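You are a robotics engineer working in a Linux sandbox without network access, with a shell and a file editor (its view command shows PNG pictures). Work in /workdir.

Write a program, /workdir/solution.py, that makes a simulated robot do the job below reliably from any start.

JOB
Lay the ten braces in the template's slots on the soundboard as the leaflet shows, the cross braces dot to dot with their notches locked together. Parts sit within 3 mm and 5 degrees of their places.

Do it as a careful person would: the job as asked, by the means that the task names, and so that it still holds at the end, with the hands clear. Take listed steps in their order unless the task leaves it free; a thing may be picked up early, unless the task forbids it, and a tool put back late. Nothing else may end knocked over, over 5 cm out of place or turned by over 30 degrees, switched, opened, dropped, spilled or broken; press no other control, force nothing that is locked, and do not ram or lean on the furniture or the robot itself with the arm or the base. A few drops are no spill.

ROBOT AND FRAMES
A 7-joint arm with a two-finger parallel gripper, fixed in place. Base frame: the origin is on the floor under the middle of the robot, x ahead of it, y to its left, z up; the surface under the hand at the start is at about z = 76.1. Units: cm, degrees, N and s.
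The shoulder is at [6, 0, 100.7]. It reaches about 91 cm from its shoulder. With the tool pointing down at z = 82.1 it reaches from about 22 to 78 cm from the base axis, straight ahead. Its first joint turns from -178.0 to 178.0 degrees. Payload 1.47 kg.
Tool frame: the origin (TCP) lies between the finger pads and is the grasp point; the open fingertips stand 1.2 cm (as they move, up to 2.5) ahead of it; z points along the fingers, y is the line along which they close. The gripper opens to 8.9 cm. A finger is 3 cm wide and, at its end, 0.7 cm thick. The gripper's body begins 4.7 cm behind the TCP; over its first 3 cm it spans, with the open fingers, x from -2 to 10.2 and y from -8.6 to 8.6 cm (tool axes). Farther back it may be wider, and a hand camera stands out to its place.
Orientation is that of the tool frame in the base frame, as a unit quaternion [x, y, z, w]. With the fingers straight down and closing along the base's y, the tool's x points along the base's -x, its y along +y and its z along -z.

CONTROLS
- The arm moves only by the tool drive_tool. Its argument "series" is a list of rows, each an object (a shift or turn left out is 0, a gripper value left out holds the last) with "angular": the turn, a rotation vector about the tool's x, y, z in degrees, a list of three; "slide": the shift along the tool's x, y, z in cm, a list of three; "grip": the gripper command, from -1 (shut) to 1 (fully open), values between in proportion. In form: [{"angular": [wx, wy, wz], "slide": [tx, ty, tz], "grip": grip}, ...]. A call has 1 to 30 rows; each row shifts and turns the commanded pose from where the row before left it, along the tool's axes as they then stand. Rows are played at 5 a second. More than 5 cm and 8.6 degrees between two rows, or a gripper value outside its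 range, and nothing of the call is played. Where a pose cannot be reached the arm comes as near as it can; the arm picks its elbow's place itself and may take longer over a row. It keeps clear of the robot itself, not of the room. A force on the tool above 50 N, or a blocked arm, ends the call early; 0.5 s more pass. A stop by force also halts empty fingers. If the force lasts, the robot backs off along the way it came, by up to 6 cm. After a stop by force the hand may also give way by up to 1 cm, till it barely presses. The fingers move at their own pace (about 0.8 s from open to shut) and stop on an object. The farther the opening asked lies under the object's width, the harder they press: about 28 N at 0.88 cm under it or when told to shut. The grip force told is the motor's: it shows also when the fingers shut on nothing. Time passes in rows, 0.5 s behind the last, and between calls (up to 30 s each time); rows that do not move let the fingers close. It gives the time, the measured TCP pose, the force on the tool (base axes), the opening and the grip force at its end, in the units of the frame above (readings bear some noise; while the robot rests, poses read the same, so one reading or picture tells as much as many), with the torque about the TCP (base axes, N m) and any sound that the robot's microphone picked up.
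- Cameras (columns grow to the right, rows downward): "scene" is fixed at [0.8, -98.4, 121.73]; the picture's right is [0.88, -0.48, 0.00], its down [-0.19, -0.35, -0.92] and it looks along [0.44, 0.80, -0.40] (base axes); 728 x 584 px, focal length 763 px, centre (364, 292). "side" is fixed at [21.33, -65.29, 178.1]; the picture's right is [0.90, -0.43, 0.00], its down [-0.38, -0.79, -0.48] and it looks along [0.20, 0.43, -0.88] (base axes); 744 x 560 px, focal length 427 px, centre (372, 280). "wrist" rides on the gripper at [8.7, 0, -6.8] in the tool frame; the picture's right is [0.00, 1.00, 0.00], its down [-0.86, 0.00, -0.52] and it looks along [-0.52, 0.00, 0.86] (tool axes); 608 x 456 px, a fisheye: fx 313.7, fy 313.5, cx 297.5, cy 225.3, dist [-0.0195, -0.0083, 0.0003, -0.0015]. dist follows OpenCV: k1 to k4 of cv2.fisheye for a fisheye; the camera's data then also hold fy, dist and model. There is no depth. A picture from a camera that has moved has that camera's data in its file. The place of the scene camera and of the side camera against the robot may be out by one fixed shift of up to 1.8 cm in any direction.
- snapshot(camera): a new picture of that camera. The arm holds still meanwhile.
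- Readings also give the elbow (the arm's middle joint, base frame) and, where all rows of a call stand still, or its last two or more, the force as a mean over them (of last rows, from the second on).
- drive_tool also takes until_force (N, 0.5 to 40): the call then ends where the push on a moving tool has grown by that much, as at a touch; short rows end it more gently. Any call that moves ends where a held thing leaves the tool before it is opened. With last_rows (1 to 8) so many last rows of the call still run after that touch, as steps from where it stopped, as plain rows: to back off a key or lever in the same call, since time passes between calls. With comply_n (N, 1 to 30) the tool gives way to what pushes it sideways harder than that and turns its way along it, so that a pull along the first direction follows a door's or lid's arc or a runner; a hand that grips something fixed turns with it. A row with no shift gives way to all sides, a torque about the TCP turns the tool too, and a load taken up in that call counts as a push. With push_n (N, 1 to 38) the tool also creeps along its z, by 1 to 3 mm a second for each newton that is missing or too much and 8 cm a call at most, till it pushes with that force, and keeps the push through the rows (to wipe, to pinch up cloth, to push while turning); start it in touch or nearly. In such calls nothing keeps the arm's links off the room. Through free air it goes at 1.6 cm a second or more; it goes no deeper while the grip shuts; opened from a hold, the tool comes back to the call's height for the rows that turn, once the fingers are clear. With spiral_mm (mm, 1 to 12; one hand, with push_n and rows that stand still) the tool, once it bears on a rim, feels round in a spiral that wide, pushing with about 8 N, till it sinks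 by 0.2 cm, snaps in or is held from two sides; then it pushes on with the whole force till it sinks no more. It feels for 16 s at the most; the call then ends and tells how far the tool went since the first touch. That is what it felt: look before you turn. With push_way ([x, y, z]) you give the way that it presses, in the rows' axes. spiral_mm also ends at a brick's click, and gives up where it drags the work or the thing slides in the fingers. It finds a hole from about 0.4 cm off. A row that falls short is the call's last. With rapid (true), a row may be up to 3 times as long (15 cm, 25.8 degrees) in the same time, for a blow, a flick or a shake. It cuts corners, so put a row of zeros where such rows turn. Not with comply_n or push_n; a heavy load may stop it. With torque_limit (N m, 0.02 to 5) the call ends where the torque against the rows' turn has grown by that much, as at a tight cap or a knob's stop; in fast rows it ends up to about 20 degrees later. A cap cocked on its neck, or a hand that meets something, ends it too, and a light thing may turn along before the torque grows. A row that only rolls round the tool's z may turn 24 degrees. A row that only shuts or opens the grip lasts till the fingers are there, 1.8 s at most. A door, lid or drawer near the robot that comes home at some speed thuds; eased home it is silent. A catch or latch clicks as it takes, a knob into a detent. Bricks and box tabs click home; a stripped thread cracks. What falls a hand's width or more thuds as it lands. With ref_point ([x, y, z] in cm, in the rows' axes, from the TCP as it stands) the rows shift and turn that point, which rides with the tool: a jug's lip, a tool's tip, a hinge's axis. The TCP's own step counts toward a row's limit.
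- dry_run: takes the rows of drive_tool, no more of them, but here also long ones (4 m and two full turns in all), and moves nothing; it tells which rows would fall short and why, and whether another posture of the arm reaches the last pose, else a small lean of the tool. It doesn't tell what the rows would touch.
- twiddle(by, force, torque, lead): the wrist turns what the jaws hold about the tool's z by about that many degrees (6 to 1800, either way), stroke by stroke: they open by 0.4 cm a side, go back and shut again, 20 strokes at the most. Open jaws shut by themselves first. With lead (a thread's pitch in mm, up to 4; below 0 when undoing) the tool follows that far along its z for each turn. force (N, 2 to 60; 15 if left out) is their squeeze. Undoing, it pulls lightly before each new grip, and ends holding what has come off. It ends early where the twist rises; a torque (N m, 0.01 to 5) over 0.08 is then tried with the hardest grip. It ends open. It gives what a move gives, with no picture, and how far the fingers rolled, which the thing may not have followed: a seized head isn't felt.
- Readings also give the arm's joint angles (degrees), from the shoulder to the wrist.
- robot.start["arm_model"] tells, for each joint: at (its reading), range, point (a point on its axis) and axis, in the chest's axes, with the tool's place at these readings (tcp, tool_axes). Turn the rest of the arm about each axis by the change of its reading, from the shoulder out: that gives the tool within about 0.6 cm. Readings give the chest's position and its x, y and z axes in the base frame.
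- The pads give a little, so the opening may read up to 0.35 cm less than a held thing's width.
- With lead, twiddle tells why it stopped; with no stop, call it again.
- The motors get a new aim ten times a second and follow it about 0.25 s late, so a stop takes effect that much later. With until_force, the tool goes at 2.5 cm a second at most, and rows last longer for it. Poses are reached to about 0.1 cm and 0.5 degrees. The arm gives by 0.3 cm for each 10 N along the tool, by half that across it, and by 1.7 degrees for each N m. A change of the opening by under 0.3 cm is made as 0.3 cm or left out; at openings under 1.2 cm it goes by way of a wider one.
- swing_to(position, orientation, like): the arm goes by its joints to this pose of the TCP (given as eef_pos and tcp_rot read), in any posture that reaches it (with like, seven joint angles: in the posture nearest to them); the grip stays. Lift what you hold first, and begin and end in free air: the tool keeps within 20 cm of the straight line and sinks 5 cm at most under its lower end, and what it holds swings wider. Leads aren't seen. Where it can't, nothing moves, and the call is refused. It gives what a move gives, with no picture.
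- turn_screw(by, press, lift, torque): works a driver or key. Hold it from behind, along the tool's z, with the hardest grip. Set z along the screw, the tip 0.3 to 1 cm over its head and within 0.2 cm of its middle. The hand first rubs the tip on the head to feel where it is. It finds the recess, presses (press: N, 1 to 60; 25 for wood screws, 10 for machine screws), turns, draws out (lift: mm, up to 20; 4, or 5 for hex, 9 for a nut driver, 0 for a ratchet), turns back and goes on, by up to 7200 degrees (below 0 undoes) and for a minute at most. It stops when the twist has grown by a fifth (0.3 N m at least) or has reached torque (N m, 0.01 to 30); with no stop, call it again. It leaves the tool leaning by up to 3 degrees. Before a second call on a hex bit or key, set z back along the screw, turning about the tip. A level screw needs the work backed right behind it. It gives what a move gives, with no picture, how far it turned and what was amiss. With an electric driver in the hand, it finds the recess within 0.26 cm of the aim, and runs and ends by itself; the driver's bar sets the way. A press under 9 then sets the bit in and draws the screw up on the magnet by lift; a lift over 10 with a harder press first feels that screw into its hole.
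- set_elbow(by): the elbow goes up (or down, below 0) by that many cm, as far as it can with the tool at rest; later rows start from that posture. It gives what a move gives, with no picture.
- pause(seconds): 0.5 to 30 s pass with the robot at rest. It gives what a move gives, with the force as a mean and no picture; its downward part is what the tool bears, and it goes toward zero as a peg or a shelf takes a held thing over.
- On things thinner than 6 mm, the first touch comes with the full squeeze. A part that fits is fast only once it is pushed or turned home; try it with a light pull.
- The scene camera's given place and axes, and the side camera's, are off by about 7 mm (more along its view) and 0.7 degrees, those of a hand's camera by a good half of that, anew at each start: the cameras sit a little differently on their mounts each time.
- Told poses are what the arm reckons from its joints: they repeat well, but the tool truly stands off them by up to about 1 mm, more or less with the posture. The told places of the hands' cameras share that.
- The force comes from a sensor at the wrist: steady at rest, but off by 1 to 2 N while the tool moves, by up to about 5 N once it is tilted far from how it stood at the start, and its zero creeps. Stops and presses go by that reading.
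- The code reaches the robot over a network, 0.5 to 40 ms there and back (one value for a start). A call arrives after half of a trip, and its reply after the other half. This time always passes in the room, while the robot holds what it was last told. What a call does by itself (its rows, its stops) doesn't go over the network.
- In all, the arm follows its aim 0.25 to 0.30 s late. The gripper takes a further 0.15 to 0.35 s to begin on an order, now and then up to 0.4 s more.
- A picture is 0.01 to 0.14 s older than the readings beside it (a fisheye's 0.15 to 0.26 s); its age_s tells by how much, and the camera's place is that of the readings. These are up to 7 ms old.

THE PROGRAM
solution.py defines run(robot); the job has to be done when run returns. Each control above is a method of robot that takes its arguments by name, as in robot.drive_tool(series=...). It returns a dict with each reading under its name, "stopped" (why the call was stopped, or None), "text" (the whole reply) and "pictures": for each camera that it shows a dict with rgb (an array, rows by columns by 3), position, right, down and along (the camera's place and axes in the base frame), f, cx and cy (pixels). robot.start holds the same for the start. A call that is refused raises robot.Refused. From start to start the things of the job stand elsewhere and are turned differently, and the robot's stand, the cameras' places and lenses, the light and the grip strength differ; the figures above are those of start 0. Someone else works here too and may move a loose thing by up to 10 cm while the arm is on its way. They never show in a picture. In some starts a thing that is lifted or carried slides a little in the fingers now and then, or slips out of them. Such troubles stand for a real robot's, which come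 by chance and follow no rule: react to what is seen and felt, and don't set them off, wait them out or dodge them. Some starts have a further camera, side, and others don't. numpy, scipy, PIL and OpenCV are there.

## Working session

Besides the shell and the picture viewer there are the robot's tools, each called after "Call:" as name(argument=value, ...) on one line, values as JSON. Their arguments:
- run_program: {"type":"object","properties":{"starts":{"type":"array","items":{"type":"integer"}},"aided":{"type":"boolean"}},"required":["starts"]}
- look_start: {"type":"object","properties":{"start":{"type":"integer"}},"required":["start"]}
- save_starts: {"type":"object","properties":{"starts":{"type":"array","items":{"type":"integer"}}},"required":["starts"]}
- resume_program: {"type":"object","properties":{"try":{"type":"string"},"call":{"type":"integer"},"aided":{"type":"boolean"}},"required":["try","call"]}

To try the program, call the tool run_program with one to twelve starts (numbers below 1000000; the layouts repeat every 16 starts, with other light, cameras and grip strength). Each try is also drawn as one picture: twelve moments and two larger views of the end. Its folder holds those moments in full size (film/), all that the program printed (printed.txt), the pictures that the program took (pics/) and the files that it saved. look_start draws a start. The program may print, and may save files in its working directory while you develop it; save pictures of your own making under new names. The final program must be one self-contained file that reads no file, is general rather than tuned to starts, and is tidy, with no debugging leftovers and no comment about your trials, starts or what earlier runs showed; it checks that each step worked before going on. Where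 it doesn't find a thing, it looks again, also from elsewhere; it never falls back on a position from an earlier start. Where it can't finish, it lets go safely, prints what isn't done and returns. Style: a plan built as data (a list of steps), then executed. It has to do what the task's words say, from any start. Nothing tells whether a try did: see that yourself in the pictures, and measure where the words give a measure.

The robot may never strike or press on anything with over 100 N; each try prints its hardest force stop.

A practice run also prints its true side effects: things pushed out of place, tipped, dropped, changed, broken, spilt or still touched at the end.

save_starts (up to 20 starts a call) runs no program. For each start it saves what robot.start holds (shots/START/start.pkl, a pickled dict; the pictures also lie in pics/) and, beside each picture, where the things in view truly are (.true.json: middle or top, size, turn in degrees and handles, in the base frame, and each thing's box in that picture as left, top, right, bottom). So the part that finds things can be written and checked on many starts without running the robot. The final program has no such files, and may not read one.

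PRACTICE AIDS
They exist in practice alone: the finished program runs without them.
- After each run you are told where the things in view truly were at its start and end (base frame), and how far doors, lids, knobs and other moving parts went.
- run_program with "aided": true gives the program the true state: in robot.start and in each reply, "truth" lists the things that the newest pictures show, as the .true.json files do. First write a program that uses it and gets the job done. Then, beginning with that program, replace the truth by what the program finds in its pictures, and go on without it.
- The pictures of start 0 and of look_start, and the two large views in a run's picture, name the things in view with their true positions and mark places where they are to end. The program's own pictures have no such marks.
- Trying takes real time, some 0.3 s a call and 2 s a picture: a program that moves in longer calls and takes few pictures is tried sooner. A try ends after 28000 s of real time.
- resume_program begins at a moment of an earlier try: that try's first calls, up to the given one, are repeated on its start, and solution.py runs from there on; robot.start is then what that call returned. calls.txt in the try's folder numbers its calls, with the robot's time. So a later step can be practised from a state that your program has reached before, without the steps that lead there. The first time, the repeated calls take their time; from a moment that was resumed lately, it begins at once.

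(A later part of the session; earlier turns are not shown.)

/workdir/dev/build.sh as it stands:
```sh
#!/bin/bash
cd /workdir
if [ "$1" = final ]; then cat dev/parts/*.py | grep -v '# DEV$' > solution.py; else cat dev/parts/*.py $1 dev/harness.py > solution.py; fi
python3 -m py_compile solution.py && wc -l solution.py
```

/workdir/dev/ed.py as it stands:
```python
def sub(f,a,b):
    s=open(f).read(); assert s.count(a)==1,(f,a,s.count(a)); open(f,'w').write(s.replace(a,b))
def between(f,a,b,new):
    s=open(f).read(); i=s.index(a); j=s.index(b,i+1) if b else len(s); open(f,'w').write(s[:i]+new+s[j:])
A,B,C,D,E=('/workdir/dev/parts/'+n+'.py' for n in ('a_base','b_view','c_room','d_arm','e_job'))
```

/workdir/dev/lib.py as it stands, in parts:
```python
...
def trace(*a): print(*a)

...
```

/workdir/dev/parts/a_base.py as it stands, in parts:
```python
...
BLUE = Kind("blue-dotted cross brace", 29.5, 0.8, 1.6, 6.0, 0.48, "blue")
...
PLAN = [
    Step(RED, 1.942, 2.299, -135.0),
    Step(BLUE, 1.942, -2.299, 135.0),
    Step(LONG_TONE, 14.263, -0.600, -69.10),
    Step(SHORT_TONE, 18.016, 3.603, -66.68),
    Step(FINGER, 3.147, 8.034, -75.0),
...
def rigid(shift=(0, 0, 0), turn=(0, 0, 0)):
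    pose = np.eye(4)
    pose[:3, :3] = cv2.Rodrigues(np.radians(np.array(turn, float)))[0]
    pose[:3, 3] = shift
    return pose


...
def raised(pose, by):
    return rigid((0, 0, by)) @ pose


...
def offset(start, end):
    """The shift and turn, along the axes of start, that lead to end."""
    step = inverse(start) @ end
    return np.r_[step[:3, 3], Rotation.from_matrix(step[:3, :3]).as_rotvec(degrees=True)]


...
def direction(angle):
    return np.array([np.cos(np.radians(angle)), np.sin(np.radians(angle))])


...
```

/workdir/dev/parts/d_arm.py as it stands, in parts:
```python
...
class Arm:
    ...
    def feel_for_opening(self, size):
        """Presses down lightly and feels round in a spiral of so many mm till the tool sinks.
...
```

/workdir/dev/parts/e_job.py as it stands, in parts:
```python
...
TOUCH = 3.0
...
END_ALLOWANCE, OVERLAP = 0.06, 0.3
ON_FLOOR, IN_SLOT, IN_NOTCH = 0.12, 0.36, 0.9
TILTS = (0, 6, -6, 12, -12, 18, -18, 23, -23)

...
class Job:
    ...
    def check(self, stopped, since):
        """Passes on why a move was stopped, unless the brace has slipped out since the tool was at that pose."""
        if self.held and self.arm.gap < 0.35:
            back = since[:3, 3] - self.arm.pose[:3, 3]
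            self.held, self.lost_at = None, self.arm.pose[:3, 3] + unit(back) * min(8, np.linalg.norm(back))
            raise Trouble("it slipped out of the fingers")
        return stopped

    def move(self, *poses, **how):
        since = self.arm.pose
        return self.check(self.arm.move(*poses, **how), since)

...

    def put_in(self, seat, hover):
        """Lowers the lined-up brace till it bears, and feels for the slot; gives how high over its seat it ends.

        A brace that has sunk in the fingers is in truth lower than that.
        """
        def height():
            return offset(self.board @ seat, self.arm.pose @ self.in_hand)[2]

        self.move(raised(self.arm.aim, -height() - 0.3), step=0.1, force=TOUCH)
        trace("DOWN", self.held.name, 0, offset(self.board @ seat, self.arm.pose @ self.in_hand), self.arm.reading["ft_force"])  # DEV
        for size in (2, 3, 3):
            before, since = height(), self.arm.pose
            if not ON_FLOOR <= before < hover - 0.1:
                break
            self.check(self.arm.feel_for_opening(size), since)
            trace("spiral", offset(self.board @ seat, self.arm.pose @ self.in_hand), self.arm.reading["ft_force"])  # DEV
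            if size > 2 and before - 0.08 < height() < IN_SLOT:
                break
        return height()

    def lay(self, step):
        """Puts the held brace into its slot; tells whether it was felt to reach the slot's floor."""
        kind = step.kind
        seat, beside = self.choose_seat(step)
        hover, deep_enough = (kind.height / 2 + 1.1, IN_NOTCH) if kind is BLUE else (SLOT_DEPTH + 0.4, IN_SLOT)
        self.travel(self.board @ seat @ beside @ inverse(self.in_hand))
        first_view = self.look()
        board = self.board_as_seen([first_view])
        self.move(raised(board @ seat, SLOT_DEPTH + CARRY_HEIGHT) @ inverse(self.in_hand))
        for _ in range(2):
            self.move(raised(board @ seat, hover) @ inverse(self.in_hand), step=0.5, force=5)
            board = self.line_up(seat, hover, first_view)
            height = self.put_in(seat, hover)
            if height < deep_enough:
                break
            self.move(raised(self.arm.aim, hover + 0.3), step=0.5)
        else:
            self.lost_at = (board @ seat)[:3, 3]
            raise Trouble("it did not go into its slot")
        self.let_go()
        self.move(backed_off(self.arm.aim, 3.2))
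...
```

```bash
cd /workdir; cat > /tmp/e.py <<'EOF'
exec(open('/workdir/dev/ed.py').read())
s=open(E).read()
a=s.index("    def put_in(self, seat, hover):"); b=s.index("    def lay(self, step):")
s=s[:a]+'''    def put_in(self, seat, board, hover):
        """Lowers the lined-up brace till it bears, and feels for the slot; gives how high over its seat it ends.

        A brace that has sunk in the fingers is in truth lower than that. Rubbing on the red brace
        could tip it over, so the blue one seeks the notch in small hops.
        """
        def height():
            return offset(self.board @ seat, self.arm.pose @ self.in_hand)[2]

        def aside():
            return offset(board @ seat, self.arm.pose @ self.in_hand)[:2]

        def shifted(*by):
            return rigid((board @ seat)[:3, :3] @ by) @ self.arm.aim

        def lower():
            self.move(raised(self.arm.aim, -height() - 0.3), step=0.1, force=TOUCH)

        lower()
        trace("DOWN", self.held.name, 0, offset(self.board @ seat, self.arm.pose @ self.in_hand), self.arm.reading["ft_force"])  # DEV
        hops, highest = (NOTCH_HOPS, OVER_NOTCH) if self.held is BLUE else ([], hover - 0.1)
        for hop in hops:
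            if height() < highest:
                break
            self.move(shifted(0, 0, 0.3), shifted(*(hop - aside()), 0.3))
            lower()
            trace("hop", hop, aside(), round(height(), 2))  # DEV
        for size in (2, 3, 3):
            before, since = height(), self.arm.pose
            if not ON_FLOOR <= before < highest:
                break
            self.check(self.arm.feel_for_opening(size), since)
            trace("spiral", offset(self.board @ seat, self.arm.pose @ self.in_hand), self.arm.reading["ft_force"])  # DEV
            if size > 2 and before - 0.08 < height() < IN_SLOT:
                break
        if height() < IN_SLOT and abs(aside()[0]) > 0.07:
            self.move(shifted(-aside()[0], 0, 0), force=5)
            trace("centred", aside(), round(height(), 2), self.arm.reading["ft_force"])  # DEV
        return height()

'''+s[b:]
s=s.replace("height = self.put_in(seat, hover)","height = self.put_in(seat, board, hover)")
s=s.replace("ON_FLOOR, IN_SLOT, IN_NOTCH = 0.12, 0.36, 0.9\n","""ON_FLOOR, IN_SLOT, OVER_NOTCH, IN_NOTCH = 0.12, 0.36, 0.54, 0.9
NOTCH_HOPS = 0.1 * np.array([(0, 0), (0, -1), (0, 1), (-1, 0), (1, 0), (-1, -1), (1, -1), (1, 1), (-1, 1), (0, 0)])
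""")
open(E,'w').write(s)
EOF
python3 /tmp/e.py
cat > dev/x_notch.py <<'E'

_put_in = Job.put_in
def x_put_in(self, seat, board, hover):
    if self.held is not BLUE: return _put_in(self, seat, board, hover)
    rng = np.random.default_rng(int(abs(self.robot.start["eef_pos"][0] * 100 + self.robot.start["eef_pos"][1] * 1e4)))
    aim0 = self.arm.aim
    for k in range(6):
        e = np.r_[0.13 * direction(rng.uniform(0, 360)) * rng.uniform(0.7, 1.3), 0]
        w = rigid((board @ seat)[:3, :3] @ e)
        self.move(w @ aim0, step=0.5)
        n = len(self.robot.log)
        h = _put_in(self, seat, w @ board, hover)
        T = {t['name'][:3]: (t['tilt'], t['foot_top_z']) for t in self.arm.reading['truth'] if 'cross' in t['name']}
        trace("RESULT", e[:2].round(2), round(h, 2), len(self.robot.log) - n, T)
        self.move(raised(self.arm.aim, aim0[2, 3] - self.arm.aim[2, 3]), step=0.5)
    self.move(aim0)
    return _put_in(self, seat, board, hover)
Job.put_in = x_put_in
del PLAN[2:]
E
dev/build.sh dev/x_notch.py
```

```text
1834 solution.py
```

Call:
run_program(starts=[54,48,53,50,58,56], aided=true)

```text
start 54: the program crashed; ended at 125 s after 74 calls; force stops 0; side effects: br blue is still touched; picture: runs/038_start54/film.png
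truly, at the start (base frame, cm): red-dotted cross brace middle [21.6, 62.7, 74.8], turned 40.0 degrees; blue-dotted cross brace middle [16.6, 67.0, 74.8], turned -133.0 degrees; long tone bar middle [4.9, 73.1, 74.7], turned -72.0 degrees; short tone bar middle [76.1, -2.0, 74.7], turned -159.0 degrees; wide transverse brace middle [78.0, 32.3, 74.8], turned -128.0 degrees; narrow transverse brace middle [69.9, 14.5, 74.7], turned 41.0 degrees; finger brace middle [31.0, 24.3, 74.7], turned -72.0 degrees; finger brace middle [56.5, 16.4, 74.7], turned -153.0 degrees; finger brace middle [53.3, 2.8, 74.7], turned -59.0 degrees; finger brace middle [67.0, 29.5, 74.7], turned -123.0 degrees
truly, at the end (base frame, cm): red-dotted cross brace middle [37.8, 39.0, 76.9], turned 0.0 degrees; blue-dotted cross brace middle [41.0, 42.2, 76.9], turned -90.0 degrees; long tone bar middle [4.9, 73.1, 74.7], turned -72.0 degrees; short tone bar middle [76.1, -2.0, 74.7], turned -159.0 degrees; wide transverse brace middle [78.0, 32.3, 74.8], turned -128.0 degrees; narrow transverse brace middle [69.9, 14.5, 74.7], turned 41.0 degrees; finger brace middle [31.0, 24.3, 74.7], turned -72.0 degrees; finger brace middle [56.5, 16.4, 74.7], turned -153.0 degrees; finger brace middle [53.3, 2.8, 74.7], turned -59.0 degrees; finger brace middle [67.0, 29.5, 74.7], turned -123.0 degrees; leaflet middle [68.5, 62.6, 87.3], turned -41.0 degrees
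Traceback (most recent call last):
  File "solution.py", line 1830, in run
    try: _run(_REC)
         ~~~~^^^^^^
  File "solution.py", line 1777, in run
    job.tried("Stopping", job.work)
    ~~~~~~~~~^^^^^^^^^^^^^^^^^^^^^^
  File "solution.py", line 1748, in tried
    return action(*arguments)
  File "solution.py", line 1769, in work
    sure = self.tried(f"The {step.kind.name}", self.carry_out, step)
  File "solution.py", line 1748, in tried
    return action(*arguments)
  File "solution.py", line 1758, in carry_out
    return self.lay(step)
           ~~~~~~~~^^^^^^
  File "solution.py", line 1704, in lay
    height = self.put_in(seat, board, hover)
  File "solution.py", line 1794, in x_put_in
    trace("RESULT", e[:2].round(2), round(h, 2), len(self.robot.log) - n, T)
    ~~~~~^^^^^^^^^^^^^^^^^^^^^^^^^^^^^^^^^^^^^^^^^^^^^^^^^^^^^^^^^^^^^^^^^^^
  File "solution.py", line 1825, in trace
    print(f"[{len(_REC.log) - 1}|{_REC.pics}]", *map(_fmt, a), file=_TRACE, flush=True)
    ~~~~~^^^^^^^^^^^^^^^^^^^^^^^^^^^^^^^^^^^^^^^^^^^^^^^^^^^^^^^^^^^^^^^^^^^^^^^^^^^^^^
  File "solution.py", line 1806, in _fmt
    if isinstance(a, dict): return "{" + " ".join(f"{k}:{v:.2f}" for k, v in sorted(a.items())) + "}"
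                                         ~~~~~~~~^^^^^^^^^^^^^^^^^^^^^^^^^^^^^^^^^^^^^^^^^^^^^^
  File "solution.py", line 1806, in <genexpr>
    if isinstance(a, dict): return "{" + " ".join(f"{k}:{v:.2f}" for k, v in sorted(a.items())) + "}"
                                                        ^^^^^^^
TypeError: unsupported format string passed to tuple.__format__

start 48: the program crashed; ended at 126 s after 87 calls; force stops 0; side effects: br blue is still touched; picture: runs/038_start48/film.png
truly, at the start (base frame, cm): red-dotted cross brace middle [46.1, 29.1, 74.8], turned -7.0 degrees; blue-dotted cross brace middle [37.8, 22.1, 74.8], turned 10.0 degrees; long tone bar middle [45.5, 45.5, 74.7], turned 54.0 degrees; short tone bar middle [57.5, -46.6, 74.7], turned -170.0 degrees; wide transverse brace middle [35.1, -35.6, 74.8], turned -7.0 degrees; narrow transverse brace middle [70.9, -33.5, 74.7], turned 26.0 degrees; finger brace middle [40.3, -56.9, 74.7], turned 50.0 degrees; finger brace middle [25.9, -41.3, 74.7], turned 145.0 degrees; finger brace middle [39.9, -50.9, 74.7], turned 95.0 degrees; finger brace middle [30.3, -30.3, 74.7], turned -36.0 degrees
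truly, at the end (base frame, cm): red-dotted cross brace middle [39.1, -4.2, 76.9], turned -45.0 degrees; blue-dotted cross brace middle [43.7, -4.3, 76.9], turned -135.0 degrees; long tone bar middle [45.5, 45.5, 74.7], turned 54.0 degrees; short tone bar middle [57.5, -46.6, 74.7], turned -170.0 degrees; wide transverse brace middle [35.1, -35.6, 74.8], turned -7.0 degrees; narrow transverse brace middle [70.9, -33.5, 74.7], turned 26.0 degrees; finger brace middle [40.3, -56.9, 74.7], turned 50.0 degrees; finger brace middle [25.9, -41.3, 74.7], turned 145.0 degrees; finger brace middle [39.9, -50.9, 74.7], turned 95.0 degrees; finger brace middle [30.3, -30.3, 74.7], turned -36.0 degrees; leaflet middle [75.8, 1.8, 87.3], turned -77.0 degrees
Traceback (most recent call last):
  File "solution.py", line 1830, in run
    try: _run(_REC)
         ~~~~^^^^^^
  File "solution.py", line 1777, in run
    job.tried("Stopping", job.work)
    ~~~~~~~~~^^^^^^^^^^^^^^^^^^^^^^
  File "solution.py", line 1748, in tried
    return action(*arguments)
  File "solution.py", line 1769, in work
    sure = self.tried(f"The {step.kind.name}", self.carry_out, step)
  File "solution.py", line 1748, in tried
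    return action(*arguments)
  File "solution.py", line 1758, in carry_out
    return self.lay(step)
           ~~~~~~~~^^^^^^
  File "solution.py", line 1704, in lay
    height = self.put_in(seat, board, hover)
  File "solution.py", line 1794, in x_put_in
    trace("RESULT", e[:2].round(2), round(h, 2), len(self.robot.log) - n, T)
    ~~~~~^^^^^^^^^^^^^^^^^^^^^^^^^^^^^^^^^^^^^^^^^^^^^^^^^^^^^^^^^^^^^^^^^^^
  File "solution.py", line 1825, in trace
    print(f"[{len(_REC.log) - 1}|{_REC.pics}]", *map(_fmt, a), file=_TRACE, flush=True)
    ~~~~~^^^^^^^^^^^^^^^^^^^^^^^^^^^^^^^^^^^^^^^^^^^^^^^^^^^^^^^^^^^^^^^^^^^^^^^^^^^^^^
  File "solution.py", line 1806, in _fmt
    if isinstance(a, dict): return "{" + " ".join(f"{k}:{v:.2f}" for k, v in sorted(a.items())) + "}"
                                         ~~~~~~~~^^^^^^^^^^^^^^^^^^^^^^^^^^^^^^^^^^^^^^^^^^^^^^
  File "solution.py", line 1806, in <genexpr>
    if isinstance(a, dict): return "{" + " ".join(f"{k}:{v:.2f}" for k, v in sorted(a.items())) + "}"
                                                        ^^^^^^^
TypeError: unsupported format string passed to tuple.__format__

start 53: the program crashed; ended at 120 s after 74 calls; force stops 0; side effects: br blue is still touched; picture: runs/038_start53/film.png
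truly, at the start (base frame, cm): red-dotted cross brace middle [42.1, 18.2, 74.8], turned -172.0 degrees; blue-dotted cross brace middle [41.0, 24.1, 74.8], turned -3.0 degrees; long tone bar middle [54.3, 35.0, 74.7], turned -36.0 degrees; short tone bar middle [56.1, -57.4, 74.7], turned -120.0 degrees; wide transverse brace middle [49.5, -37.8, 74.8], turned 2.0 degrees; narrow transverse brace middle [66.9, -49.8, 74.7], turned 103.0 degrees; finger brace middle [37.6, -44.4, 74.7], turned -84.0 degrees; finger brace middle [28.2, -45.8, 74.7], turned -88.0 degrees; finger brace middle [41.4, -47.1, 74.7], turned 72.0 degrees; finger brace middle [25.2, -38.8, 74.7], turned 77.0 degrees; leaflet middle [76.8, -18.8, 87.3], turned -84.0 degrees
truly, at the end (base frame, cm): red-dotted cross brace middle [39.2, -9.2, 76.9], turned -45.0 degrees; blue-dotted cross brace middle [43.8, -9.2, 76.9], turned -135.0 degrees; long tone bar middle [54.3, 35.0, 74.7], turned -36.0 degrees; short tone bar middle [56.1, -57.4, 74.7], turned -120.0 degrees; wide transverse brace middle [49.5, -37.8, 74.8], turned 2.0 degrees; narrow transverse brace middle [66.9, -49.8, 74.7], turned 103.0 degrees; finger brace middle [37.6, -44.4, 74.7], turned -84.0 degrees; finger brace middle [28.2, -45.8, 74.7], turned -88.0 degrees; finger brace middle [41.4, -47.1, 74.7], turned 72.0 degrees; finger brace middle [25.2, -38.8, 74.7], turned 77.0 degrees; leaflet middle [76.8, -18.8, 87.3], turned -84.0 degrees
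Traceback (most recent call last):
  File "solution.py", line 1830, in run
    try: _run(_REC)
         ~~~~^^^^^^
  File "solution.py", line 1777, in run
    job.tried("Stopping", job.work)
    ~~~~~~~~~^^^^^^^^^^^^^^^^^^^^^^
  File "solution.py", line 1748, in tried
    return action(*arguments)
  File "solution.py", line 1769, in work
    sure = self.tried(f"The {step.kind.name}", self.carry_out, step)
  File "solution.py", line 1748, in tried
    return action(*arguments)
  File "solution.py", line 1758, in carry_out
    return self.lay(step)
           ~~~~~~~~^^^^^^
  File "solution.py", line 1704, in lay
    height = self.put_in(seat, board, hover)
  File "solution.py", line 1794, in x_put_in
    trace("RESULT", e[:2].round(2), round(h, 2), len(self.robot.log) - n, T)
    ~~~~~^^^^^^^^^^^^^^^^^^^^^^^^^^^^^^^^^^^^^^^^^^^^^^^^^^^^^^^^^^^^^^^^^^^
  File "solution.py", line 1825, in trace
    print(f"[{len(_REC.log) - 1}|{_REC.pics}]", *map(_fmt, a), file=_TRACE, flush=True)
    ~~~~~^^^^^^^^^^^^^^^^^^^^^^^^^^^^^^^^^^^^^^^^^^^^^^^^^^^^^^^^^^^^^^^^^^^^^^^^^^^^^^
  File "solution.py", line 1806, in _fmt
    if isinstance(a, dict): return "{" + " ".join(f"{k}:{v:.2f}" for k, v in sorted(a.items())) + "}"
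                                         ~~~~~~~~^^^^^^^^^^^^^^^^^^^^^^^^^^^^^^^^^^^^^^^^^^^^^^
  File "solution.py", line 1806, in <genexpr>
    if isinstance(a, dict): return "{" + " ".join(f"{k}:{v:.2f}" for k, v in sorted(a.items())) + "}"
                                                        ^^^^^^^
TypeError: unsupported format string passed to tuple.__format__

start 50: the program crashed; ended at 137 s after 79 calls; force stops 0; side effects: br blue is still touched; picture: runs/038_start50/film.png
truly, at the start (base frame, cm): red-dotted cross brace middle [50.6, 24.1, 74.8], turned -171.0 degrees; blue-dotted cross brace middle [52.1, 17.7, 74.8], turned -175.0 degrees; long tone bar middle [52.2, 38.8, 74.7], turned 135.0 degrees; short tone bar middle [34.0, -53.6, 74.7], turned 50.0 degrees; wide transverse brace middle [60.4, -40.0, 74.8], turned 157.0 degrees; narrow transverse brace middle [30.4, -41.5, 74.7], turned 154.0 degrees; finger brace middle [46.9, -37.1, 74.7], turned 56.0 degrees; finger brace middle [44.9, -46.4, 74.7], turned -56.0 degrees; finger brace middle [46.4, -62.6, 74.7], turned 165.0 degrees; finger brace middle [52.5, -55.2, 74.7], turned -3.0 degrees; leaflet middle [75.3, -8.7, 87.3], turned -90.0 degrees
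truly, at the end (base frame, cm): red-dotted cross brace middle [39.2, -9.3, 76.9], turned -45.0 degrees; blue-dotted cross brace middle [43.7, -9.3, 76.9], turned -135.0 degrees; long tone bar middle [52.2, 38.8, 74.7], turned 135.0 degrees; short tone bar middle [34.0, -53.6, 74.7], turned 50.0 degrees; wide transverse brace middle [60.4, -40.0, 74.8], turned 157.0 degrees; narrow transverse brace middle [30.4, -41.5, 74.7], turned 154.0 degrees; finger brace middle [46.9, -37.1, 74.7], turned 56.0 degrees; finger brace middle [44.9, -46.4, 74.7], turned -56.0 degrees; finger brace middle [46.4, -62.6, 74.7], turned 165.0 degrees; finger brace middle [52.5, -55.2, 74.7], turned -3.0 degrees; leaflet middle [75.3, -8.7, 87.3], turned -90.0 degrees
Traceback (most recent call last):
  File "solution.py", line 1830, in run
    try: _run(_REC)
         ~~~~^^^^^^
  File "solution.py", line 1777, in run
    job.tried("Stopping", job.work)
    ~~~~~~~~~^^^^^^^^^^^^^^^^^^^^^^
  File "solution.py", line 1748, in tried
    return action(*arguments)
  File "solution.py", line 1769, in work
    sure = self.tried(f"The {step.kind.name}", self.carry_out, step)
  File "solution.py", line 1748, in tried
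    return action(*arguments)
  File "solution.py", line 1758, in carry_out
    return self.lay(step)
           ~~~~~~~~^^^^^^
  File "solution.py", line 1704, in lay
    height = self.put_in(seat, board, hover)
  File "solution.py", line 1794, in x_put_in
    trace("RESULT", e[:2].round(2), round(h, 2), len(self.robot.log) - n, T)
    ~~~~~^^^^^^^^^^^^^^^^^^^^^^^^^^^^^^^^^^^^^^^^^^^^^^^^^^^^^^^^^^^^^^^^^^^
  File "solution.py", line 1825, in trace
    print(f"[{len(_REC.log) - 1}|{_REC.pics}]", *map(_fmt, a), file=_TRACE, flush=True)
    ~~~~~^^^^^^^^^^^^^^^^^^^^^^^^^^^^^^^^^^^^^^^^^^^^^^^^^^^^^^^^^^^^^^^^^^^^^^^^^^^^^^
  File "solution.py", line 1806, in _fmt
    if isinstance(a, dict): return "{" + " ".join(f"{k}:{v:.2f}" for k, v in sorted(a.items())) + "}"
                                         ~~~~~~~~^^^^^^^^^^^^^^^^^^^^^^^^^^^^^^^^^^^^^^^^^^^^^^
  File "solution.py", line 1806, in <genexpr>
    if isinstance(a, dict): return "{" + " ".join(f"{k}:{v:.2f}" for k, v in sorted(a.items())) + "}"
                                                        ^^^^^^^
TypeError: unsupported format string passed to tuple.__format__

start 58: the program crashed; ended at 98 s after 67 calls; force stops 0; side effects: br blue is still touched; picture: runs/038_start58/film.png
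truly, at the start (base frame, cm): red-dotted cross brace middle [46.4, 16.8, 74.8], turned 7.0 degrees; blue-dotted cross brace middle [47.0, 24.1, 74.8], turned -6.0 degrees; long tone bar middle [67.7, 34.6, 74.7], turned 112.0 degrees; short tone bar middle [32.3, -43.0, 74.7], turned -63.0 degrees; wide transverse brace middle [63.0, -17.6, 74.8], turned 81.0 degrees; narrow transverse brace middle [42.6, -49.0, 74.7], turned 53.0 degrees; finger brace middle [47.9, -63.5, 74.7], turned 137.0 degrees; finger brace middle [60.3, -39.6, 74.7], turned 21.0 degrees; finger brace middle [30.1, -31.6, 74.7], turned -35.0 degrees; finger brace middle [64.9, -49.8, 74.7], turned -66.0 degrees
truly, at the end (base frame, cm): red-dotted cross brace middle [44.3, -9.2, 76.9], turned -45.0 degrees; blue-dotted cross brace middle [48.9, -9.2, 76.9], turned -135.0 degrees; long tone bar middle [67.7, 34.6, 74.7], turned 112.0 degrees; short tone bar middle [32.3, -43.0, 74.7], turned -63.0 degrees; wide transverse brace middle [63.0, -17.6, 74.8], turned 81.0 degrees; narrow transverse brace middle [42.6, -49.0, 74.7], turned 53.0 degrees; finger brace middle [47.9, -63.5, 74.7], turned 137.0 degrees; finger brace middle [60.3, -39.6, 74.7], turned 21.0 degrees; finger brace middle [30.1, -31.6, 74.7], turned -35.0 degrees; finger brace middle [64.9, -49.8, 74.7], turned -66.0 degrees; leaflet middle [79.7, -15.0, 87.3], turned -94.0 degrees
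Traceback (most recent call last):
  File "solution.py", line 1830, in run
    try: _run(_REC)
         ~~~~^^^^^^
  File "solution.py", line 1777, in run
    job.tried("Stopping", job.work)
    ~~~~~~~~~^^^^^^^^^^^^^^^^^^^^^^
  File "solution.py", line 1748, in tried
    return action(*arguments)
  File "solution.py", line 1769, in work
    sure = self.tried(f"The {step.kind.name}", self.carry_out, step)
  File "solution.py", line 1748, in tried
    return action(*arguments)
  File "solution.py", line 1758, in carry_out
    return self.lay(step)
           ~~~~~~~~^^^^^^
  File "solution.py", line 1704, in lay
    height = self.put_in(seat, board, hover)
  File "solution.py", line 1794, in x_put_in
    trace("RESULT", e[:2].round(2), round(h, 2), len(self.robot.log) - n, T)
    ~~~~~^^^^^^^^^^^^^^^^^^^^^^^^^^^^^^^^^^^^^^^^^^^^^^^^^^^^^^^^^^^^^^^^^^^
  File "solution.py", line 1825, in trace
    print(f"[{len(_REC.log) - 1}|{_REC.pics}]", *map(_fmt, a), file=_TRACE, flush=True)
    ~~~~~^^^^^^^^^^^^^^^^^^^^^^^^^^^^^^^^^^^^^^^^^^^^^^^^^^^^^^^^^^^^^^^^^^^^^^^^^^^^^^
  File "solution.py", line 1806, in _fmt
    if isinstance(a, dict): return "{" + " ".join(f"{k}:{v:.2f}" for k, v in sorted(a.items())) + "}"
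                                         ~~~~~~~~^^^^^^^^^^^^^^^^^^^^^^^^^^^^^^^^^^^^^^^^^^^^^^
  File "solution.py", line 1806, in <genexpr>
    if isinstance(a, dict): return "{" + " ".join(f"{k}:{v:.2f}" for k, v in sorted(a.items())) + "}"
                                                        ^^^^^^^
TypeError: unsupported format string passed to tuple.__format__

start 56: the program crashed; ended at 199 s after 100 calls; force stops 0; side effects: br blue is still touched; picture: runs/038_start56/film.png
truly, at the start (base frame, cm): red-dotted cross brace middle [48.6, 17.3, 74.8], turned -2.0 degrees; blue-dotted cross brace middle [36.8, 25.2, 74.8], turned 7.0 degrees; long tone bar middle [50.6, 33.1, 74.7], turned 157.0 degrees; short tone bar middle [36.4, -59.5, 74.7], turned -45.0 degrees; wide transverse brace middle [58.4, -47.1, 74.8], turned 0.0 degrees; narrow transverse brace middle [51.2, -39.8, 74.7], turned -1.0 degrees; finger brace middle [24.2, -33.2, 74.7], turned 105.0 degrees; finger brace middle [30.1, -35.0, 74.7], turned 168.0 degrees; finger brace middle [38.9, -39.7, 74.7], turned -127.0 degrees; finger brace middle [33.8, -44.2, 74.7], turned -9.0 degrees; leaflet middle [73.5, -9.6, 87.3], turned -75.0 degrees
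truly, at the end (base frame, cm): red-dotted cross brace middle [39.2, -9.2, 76.9], turned -45.0 degrees; blue-dotted cross brace middle [43.7, -9.3, 76.9], turned -135.0 degrees; long tone bar middle [50.6, 33.1, 74.7], turned 157.0 degrees; short tone bar middle [36.4, -59.5, 74.7], turned -45.0 degrees; wide transverse brace middle [58.4, -47.1, 74.8], turned 0.0 degrees; narrow transverse brace middle [51.2, -39.8, 74.7], turned -1.0 degrees; finger brace middle [24.2, -33.2, 74.7], turned 105.0 degrees; finger brace middle [30.1, -35.0, 74.7], turned 168.0 degrees; finger brace middle [38.9, -39.7, 74.7], turned -127.0 degrees; finger brace middle [33.8, -44.2, 74.7], turned -9.0 degrees; leaflet middle [73.5, -9.6, 87.3], turned -75.0 degrees
Traceback (most recent call last):
  File "solution.py", line 1830, in run
    try: _run(_REC)
         ~~~~^^^^^^
  File "solution.py", line 1777, in run
    job.tried("Stopping", job.work)
    ~~~~~~~~~^^^^^^^^^^^^^^^^^^^^^^
  File "solution.py", line 1748, in tried
    return action(*arguments)
  File "solution.py", line 1769, in work
    sure = self.tried(f"The {step.kind.name}", self.carry_out, step)
  File "solution.py", line 1748, in tried
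    return action(*arguments)
  File "solution.py", line 1758, in carry_out
    return self.lay(step)
           ~~~~~~~~^^^^^^
  File "solution.py", line 1704, in lay
    height = self.put_in(seat, board, hover)
  File "solution.py", line 1794, in x_put_in
    trace("RESULT", e[:2].round(2), round(h, 2), len(self.robot.log) - n, T)
    ~~~~~^^^^^^^^^^^^^^^^^^^^^^^^^^^^^^^^^^^^^^^^^^^^^^^^^^^^^^^^^^^^^^^^^^^
  File "solution.py", line 1825, in trace
    print(f"[{len(_REC.log) - 1}|{_REC.pics}]", *map(_fmt, a), file=_TRACE, flush=True)
    ~~~~~^^^^^^^^^^^^^^^^^^^^^^^^^^^^^^^^^^^^^^^^^^^^^^^^^^^^^^^^^^^^^^^^^^^^^^^^^^^^^^
  File "solution.py", line 1806, in _fmt
    if isinstance(a, dict): return "{" + " ".join(f"{k}:{v:.2f}" for k, v in sorted(a.items())) + "}"
                                         ~~~~~~~~^^^^^^^^^^^^^^^^^^^^^^^^^^^^^^^^^^^^^^^^^^^^^^
  File "solution.py", line 1806, in <genexpr>
    if isinstance(a, dict): return "{" + " ".join(f"{k}:{v:.2f}" for k, v in sorted(a.items())) + "}"
                                                        ^^^^^^^
TypeError: unsupported format string passed to tuple.__format__
```

```bash
cd /workdir; sed -i 's/len(self.robot.log) - n, T)/len(self.robot.log) - n, str(T))/' dev/x_notch.py; dev/build.sh dev/x_notch.py; for d in runs/038_start*; do echo $d; grep -E "DOWN|\] hop|spiral \[|centred|seated" $d/trace.txt | sed 's/  */ /g' | cut -c1-110; done
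```

```text
1834 solution.py
runs/038_start48
[46|15] DOWN red-dotted cross brace 0 [ 0.087 -0.102 0.02 0.256 -0.018 0.076] [-0.3, 0.4, 1.0]
[47|15] centred [ 0.042 -0.038] 0.01 [1.1, 0.6, 0.5]
[51|16] seated [-0.101 -0.038 0.01 -0.171 0. -0.051] {back:1.00 dot:1.00 side:1.00}
[78|24] DOWN blue-dotted cross brace 0 [ 0.035 -0.044 0.601 0.106 -0.044 -0.3 ] [0.1, 0.4, 0.0]
[80|24] hop [0. 0.] [0.041 0.003] 0.72
[82|24] hop [ 0. -0.1] [ 0.02 -0.117] 0.74
[84|24] hop [0. 0.1] [-0.037 0.123] 0.73
[86|24] hop [-0.1 0. ] [-0.135 -0.004] -0.04
[87|24] centred [-0.113 -0.015] -0.02 [2.0, 1.7, -0.3]
runs/038_start50
[46|14] DOWN red-dotted cross brace 0 [ 0.077 0.045 -0.028 0.062 0.15 -0.244] [-0.7, 0.1, 1.4]
[50|15] seated [-0.043 0.009 0.015 1.238 0. -0.122] {back:1.00 dot:1.00 side:1.00}
[77|23] DOWN blue-dotted cross brace 0 [-0.082 0.088 0.429 -0.106 0.044 0.109] [-0.3, 0.0, 1.7]
[79|23] spiral [ 0.028 0.01 0. 0.007 0.617 -0.147] [0.4, -0.2, 1.3]
runs/038_start53
[49|15] DOWN red-dotted cross brace 0 [ 0.069 0.024 -0.015 0.255 -0.018 -0.215] [-0.2, 0.3, 0.5]
[50|15] centred [0.014 0.004] -0.0 [0.2, 0.2, 0.3]
[54|16] seated [-0.042 -0.006 0.013 0.341 0. -0.103] {back:1.00 dot:1.00 side:1.00}
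[74|21] DOWN blue-dotted cross brace 0 [-0.098 -0.033 -0.028 -0.106 0.044 -0.09 ] [-0.3, 0.6, 1.3]
runs/038_start54
[40|12] DOWN red-dotted cross brace 0 [ 0.085 -0.006 0.242 0. -0.573 0.027] [0.0, -0.4, 1.7]
[42|12] spiral [-0.177 -0.073 0.012 0.229 0.688 0.027] [-0.2, 0.0, 2.8]
[43|12] centred [-0.033 -0.032] 0.01 [-0.5, 1.2, 2.4]
[47|13] seated [ 0.04 -0.026 0.016 0.564 0. -0.063] {back:1.00 dot:1.00 side:1.00}
[70|18] DOWN blue-dotted cross brace 0 [-0.11 0.001 1.342 0.081 0.081 0.254] [0.0, -0.2, 0.2]
[72|18] hop [0. 0.] [-0.003 0.006] 0.63
[74|18] hop [ 0. -0.1] [-0.047 -0.129] -0.03
runs/038_start56
[41|12] DOWN red-dotted cross brace 0 [ 0.047 0.03 0.161 -0. -0. -0.134] [-0.1, 0.3, 1.0]
[43|12] spiral [-0.085 0.007 0.211 0.224 0.959 0.228] [-0.1, 0.0, 1.8]
[45|12] spiral [-0.146 -0.015 0.121 0.069 -0.467 -0.028] [-0.6, -0.2, 2.3]
[47|12] spiral [-0.212 0.035 0.231 0.206 0.704 -0.134] [1.4, 0.4, 2.3]
[48|12] centred [ 0.003 -0.019] 0.18 [-0.5, 1.2, 1.2]
[52|13] seated [0.045 0.028 0.015 0.781 0. 0.079] {back:1.00 dot:1.00 side:1.00}
[89|23] DOWN blue-dotted cross brace 0 [ 0.084 0.022 0.692 -0.106 0.044 -0.002] [0.1, 0.4, -0.2]
[91|23] hop [0. 0.] [-0.038 -0.022] 0.61
[93|23] hop [ 0. -0.1] [-0.074 -0.071] 0.64
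[95|23] hop [0. 0.1] [0.11 0.041] 0.74
[97|23] hop [-0.1 0. ] [-0.11 0.054] 0.43
[99|23] spiral [ 0.041 -0.078 -0.018 -0.123 0.3 -0.002] [0.5, 0.6, 0.0]
[100|23] centred [-0.069 -0.027] -0.01 [1.3, 2.8, -0.2]
runs/038_start58
[40|12] DOWN red-dotted cross brace 0 [ 0.035 -0.011 -0.028 0.211 0.088 0.101] [-0.1, 0.2, 0.4]
[44|13] seated [ 0.035 0.036 0.019 0.29 0. -0.029] {back:1.00 dot:1.00 side:1.00}
[67|19] DOWN blue-dotted cross brace 0 [-0.038 -0.092 0.002 0.149 0.063 0.017] [-0.2, 0.3, 0.9]
```

Call:
run_program(starts=[54,48,56,51], aided=true)

```text
start 54: the program ran to its end; ended at 1761 s after 922 calls; force stops 0; side effects: none; picture: runs/039_start54/film.png
truly, at the start (base frame, cm): red-dotted cross brace middle [21.6, 62.7, 74.8], turned 40.0 degrees; blue-dotted cross brace middle [16.6, 67.0, 74.8], turned -133.0 degrees; long tone bar middle [4.9, 73.1, 74.7], turned -72.0 degrees; short tone bar middle [76.1, -2.0, 74.7], turned -159.0 degrees; wide transverse brace middle [78.0, 32.3, 74.8], turned -128.0 degrees; narrow transverse brace middle [69.9, 14.5, 74.7], turned 41.0 degrees; finger brace middle [31.0, 24.3, 74.7], turned -72.0 degrees; finger brace middle [56.5, 16.4, 74.7], turned -153.0 degrees; finger brace middle [53.3, 2.8, 74.7], turned -59.0 degrees; finger brace middle [67.0, 29.5, 74.7], turned -123.0 degrees
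truly, at the end (base frame, cm): red-dotted cross brace middle [37.8, 38.6, 76.9], turned 0.0 degrees; blue-dotted cross brace middle [20.2, 63.2, 74.8], turned -119.0 degrees; long tone bar middle [4.9, 73.1, 74.7], turned -72.0 degrees; short tone bar middle [76.1, -2.0, 74.7], turned -159.0 degrees; wide transverse brace middle [78.0, 32.3, 74.8], turned -128.0 degrees; narrow transverse brace middle [69.9, 14.5, 74.7], turned 41.0 degrees; finger brace middle [31.0, 24.3, 74.7], turned -72.0 degrees; finger brace middle [56.5, 16.4, 74.7], turned -153.0 degrees; finger brace middle [53.3, 2.8, 74.7], turned -59.0 degrees; finger brace middle [67.0, 29.5, 74.7], turned -123.0 degrees; leaflet middle [68.5, 62.6, 87.3], turned -41.0 degrees
The red-dotted cross brace does not sit well in its slot.
The blue-dotted cross brace does not sit well in its slot.
The red-dotted cross brace does not sit well in its slot.
The blue-dotted cross brace does not sit well in its slot.
The red-dotted cross brace does not sit well in its slot.
The blue-dotted cross brace does not sit well in its slot.
The red-dotted cross brace: it slipped out of the fingers.
The red-dotted cross brace: it slipped out of the fingers.
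The red-dotted cross brace: it slipped out of the fingers.
The red-dotted cross brace: it slipped out of the fingers.
The red-dotted cross brace: it slipped out of the fingers.
The red-dotted cross brace: it slipped out of the fingers.
Stopping: the red-dotted cross brace could not be laid.
Not laid: red-dotted cross brace, blue-dotted cross brace.

start 48: the program ran to its end; ended at 2520 s after 1356 calls; force stops 1, the hardest at 59 N; side effects: none; picture: runs/039_start48/film.png
truly, at the start (base frame, cm): red-dotted cross brace middle [46.1, 29.1, 74.8], turned -7.0 degrees; blue-dotted cross brace middle [37.8, 22.1, 74.8], turned 10.0 degrees; long tone bar middle [45.5, 45.5, 74.7], turned 54.0 degrees; short tone bar middle [57.5, -46.6, 74.7], turned -170.0 degrees; wide transverse brace middle [35.1, -35.6, 74.8], turned -7.0 degrees; narrow transverse brace middle [70.9, -33.5, 74.7], turned 26.0 degrees; finger brace middle [40.3, -56.9, 74.7], turned 50.0 degrees; finger brace middle [25.9, -41.3, 74.7], turned 145.0 degrees; finger brace middle [39.9, -50.9, 74.7], turned 95.0 degrees; finger brace middle [30.3, -30.3, 74.7], turned -36.0 degrees
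truly, at the end (base frame, cm): red-dotted cross brace middle [39.2, -4.2, 76.9], turned -45.0 degrees; blue-dotted cross brace middle [43.8, -4.2, 76.9], turned -135.0 degrees; long tone bar middle [45.3, 45.7, 74.7], turned 53.0 degrees; short tone bar middle [57.5, -46.6, 74.7], turned -170.0 degrees; wide transverse brace middle [35.1, -35.6, 74.8], turned -7.0 degrees; narrow transverse brace middle [70.9, -33.5, 74.7], turned 26.0 degrees; finger brace middle [40.3, -56.9, 74.7], turned 50.0 degrees; finger brace middle [25.9, -41.3, 74.7], turned 145.0 degrees; finger brace middle [39.9, -50.9, 74.7], turned 95.0 degrees; finger brace middle [30.3, -30.3, 74.7], turned -36.0 degrees; leaflet middle [75.8, 1.8, 87.3], turned -77.0 degrees
The red-dotted cross brace does not sit well in its slot.
The blue-dotted cross brace does not sit well in its slot.
The red-dotted cross brace: the arm was stopped on its way: stopped in row 4: the force on the tool passed its limit at 59 N (the readings are from after the stop); the commanded pose is now the measured one.
The red-dotted cross brace: it slipped out of the fingers.
The blue-dotted cross brace: it did not go into its slot.
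The red-dotted cross brace does not sit well in its slot.
The red-dotted cross brace does not sit well in its slot.
The blue-dotted cross brace does not sit well in its slot.
The red-dotted cross brace does not sit well in its slot.
The blue-dotted cross brace does not sit well in its slot.
The red-dotted cross brace: it slipped out of the fingers.
The red-dotted cross brace: it slipped out of the fingers.
All ten braces sit in their slots.

start 56: the program ran to its end; ended at 675 s after 450 calls; force stops 0; side effects: none; picture: runs/039_start56/film.png
truly, at the start (base frame, cm): red-dotted cross brace middle [48.6, 17.3, 74.8], turned -2.0 degrees; blue-dotted cross brace middle [36.8, 25.2, 74.8], turned 7.0 degrees; long tone bar middle [50.6, 33.1, 74.7], turned 157.0 degrees; short tone bar middle [36.4, -59.5, 74.7], turned -45.0 degrees; wide transverse brace middle [58.4, -47.1, 74.8], turned 0.0 degrees; narrow transverse brace middle [51.2, -39.8, 74.7], turned -1.0 degrees; finger brace middle [24.2, -33.2, 74.7], turned 105.0 degrees; finger brace middle [30.1, -35.0, 74.7], turned 168.0 degrees; finger brace middle [38.9, -39.7, 74.7], turned -127.0 degrees; finger brace middle [33.8, -44.2, 74.7], turned -9.0 degrees; leaflet middle [73.5, -9.6, 87.3], turned -75.0 degrees
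truly, at the end (base frame, cm): red-dotted cross brace middle [39.1, -9.5, 76.9], turned -45.0 degrees; blue-dotted cross brace middle [43.7, 20.8, 74.8], turned -164.0 degrees; long tone bar middle [50.6, 33.1, 74.7], turned 157.0 degrees; short tone bar middle [36.4, -59.5, 74.7], turned -45.0 degrees; wide transverse brace middle [58.4, -47.1, 74.8], turned 0.0 degrees; narrow transverse brace middle [51.2, -39.8, 74.7], turned -1.0 degrees; finger brace middle [24.2, -33.2, 74.7], turned 105.0 degrees; finger brace middle [30.1, -35.0, 74.7], turned 168.0 degrees; finger brace middle [38.9, -39.7, 74.7], turned -127.0 degrees; finger brace middle [33.8, -44.2, 74.7], turned -9.0 degrees; leaflet middle [73.5, -9.6, 87.3], turned -75.0 degrees
The red-dotted cross brace does not sit well in its slot.
The blue-dotted cross brace does not sit well in its slot.
The red-dotted cross brace: it slipped out of the fingers.
The red-dotted cross brace: it slipped out of the fingers.
The red-dotted cross brace: it slipped out of the fingers.
The red-dotted cross brace: it slipped out of the fingers.
The red-dotted cross brace: it slipped out of the fingers.
The red-dotted cross brace: it slipped out of the fingers.
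The red-dotted cross brace: it slipped out of the fingers.
The red-dotted cross brace: it slipped out of the fingers.
Stopping: the red-dotted cross brace could not be laid.
Not laid: red-dotted cross brace, blue-dotted cross brace.

start 51: the program ran to its end; ended at 719 s after 358 calls; force stops 0; side effects: none; picture: runs/039_start51/film.png
truly, at the start (base frame, cm): red-dotted cross brace middle [49.1, 32.2, 74.8], turned -1.0 degrees; blue-dotted cross brace middle [53.4, 39.3, 74.8], turned 6.0 degrees; long tone bar middle [64.5, 52.6, 74.7], turned 96.0 degrees; short tone bar middle [44.4, -29.8, 74.7], turned -164.0 degrees; wide transverse brace middle [66.7, -29.5, 74.8], turned -147.0 degrees; narrow transverse brace middle [48.6, -39.9, 74.7], turned -7.0 degrees; finger brace middle [29.8, -3.0, 74.7], turned -31.0 degrees; finger brace middle [32.4, -21.3, 74.7], turned 107.0 degrees; finger brace middle [68.3, -42.4, 74.7], turned 124.0 degrees; finger brace middle [30.3, -43.4, 74.7], turned 87.0 degrees
truly, at the end (base frame, cm): red-dotted cross brace middle [44.1, 5.5, 76.9], turned -45.0 degrees; blue-dotted cross brace middle [40.0, 35.5, 74.8], turned -136.0 degrees; long tone bar middle [64.5, 52.6, 74.7], turned 96.0 degrees; short tone bar middle [44.4, -29.8, 74.7], turned -164.0 degrees; wide transverse brace middle [66.7, -29.5, 74.8], turned -147.0 degrees; narrow transverse brace middle [48.6, -39.9, 74.7], turned -7.0 degrees; finger brace middle [29.8, -3.0, 74.7], turned -31.0 degrees; finger brace middle [32.4, -21.3, 74.7], turned 107.0 degrees; finger brace middle [68.3, -42.4, 74.7], turned 124.0 degrees; finger brace middle [30.3, -43.4, 74.7], turned 87.0 degrees; leaflet middle [80.3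, 1.4, 87.3], turned -79.0 degrees
The red-dotted cross brace does not sit well in its slot.
The blue-dotted cross brace does not sit well in its slot.
The red-dotted cross brace: it slipped out of the fingers.
The red-dotted cross brace: it slipped out of the fingers.
The red-dotted cross brace: it slipped out of the fingers.
The red-dotted cross brace: it slipped out of the fingers.
The red-dotted cross brace: it slipped out of the fingers.
The red-dotted cross brace: it slipped out of the fingers.
The red-dotted cross brace: it slipped out of the fingers.
The red-dotted cross brace: it slipped out of the fingers.
Stopping: the red-dotted cross brace could not be laid.
Not laid: red-dotted cross brace, blue-dotted cross brace.
```

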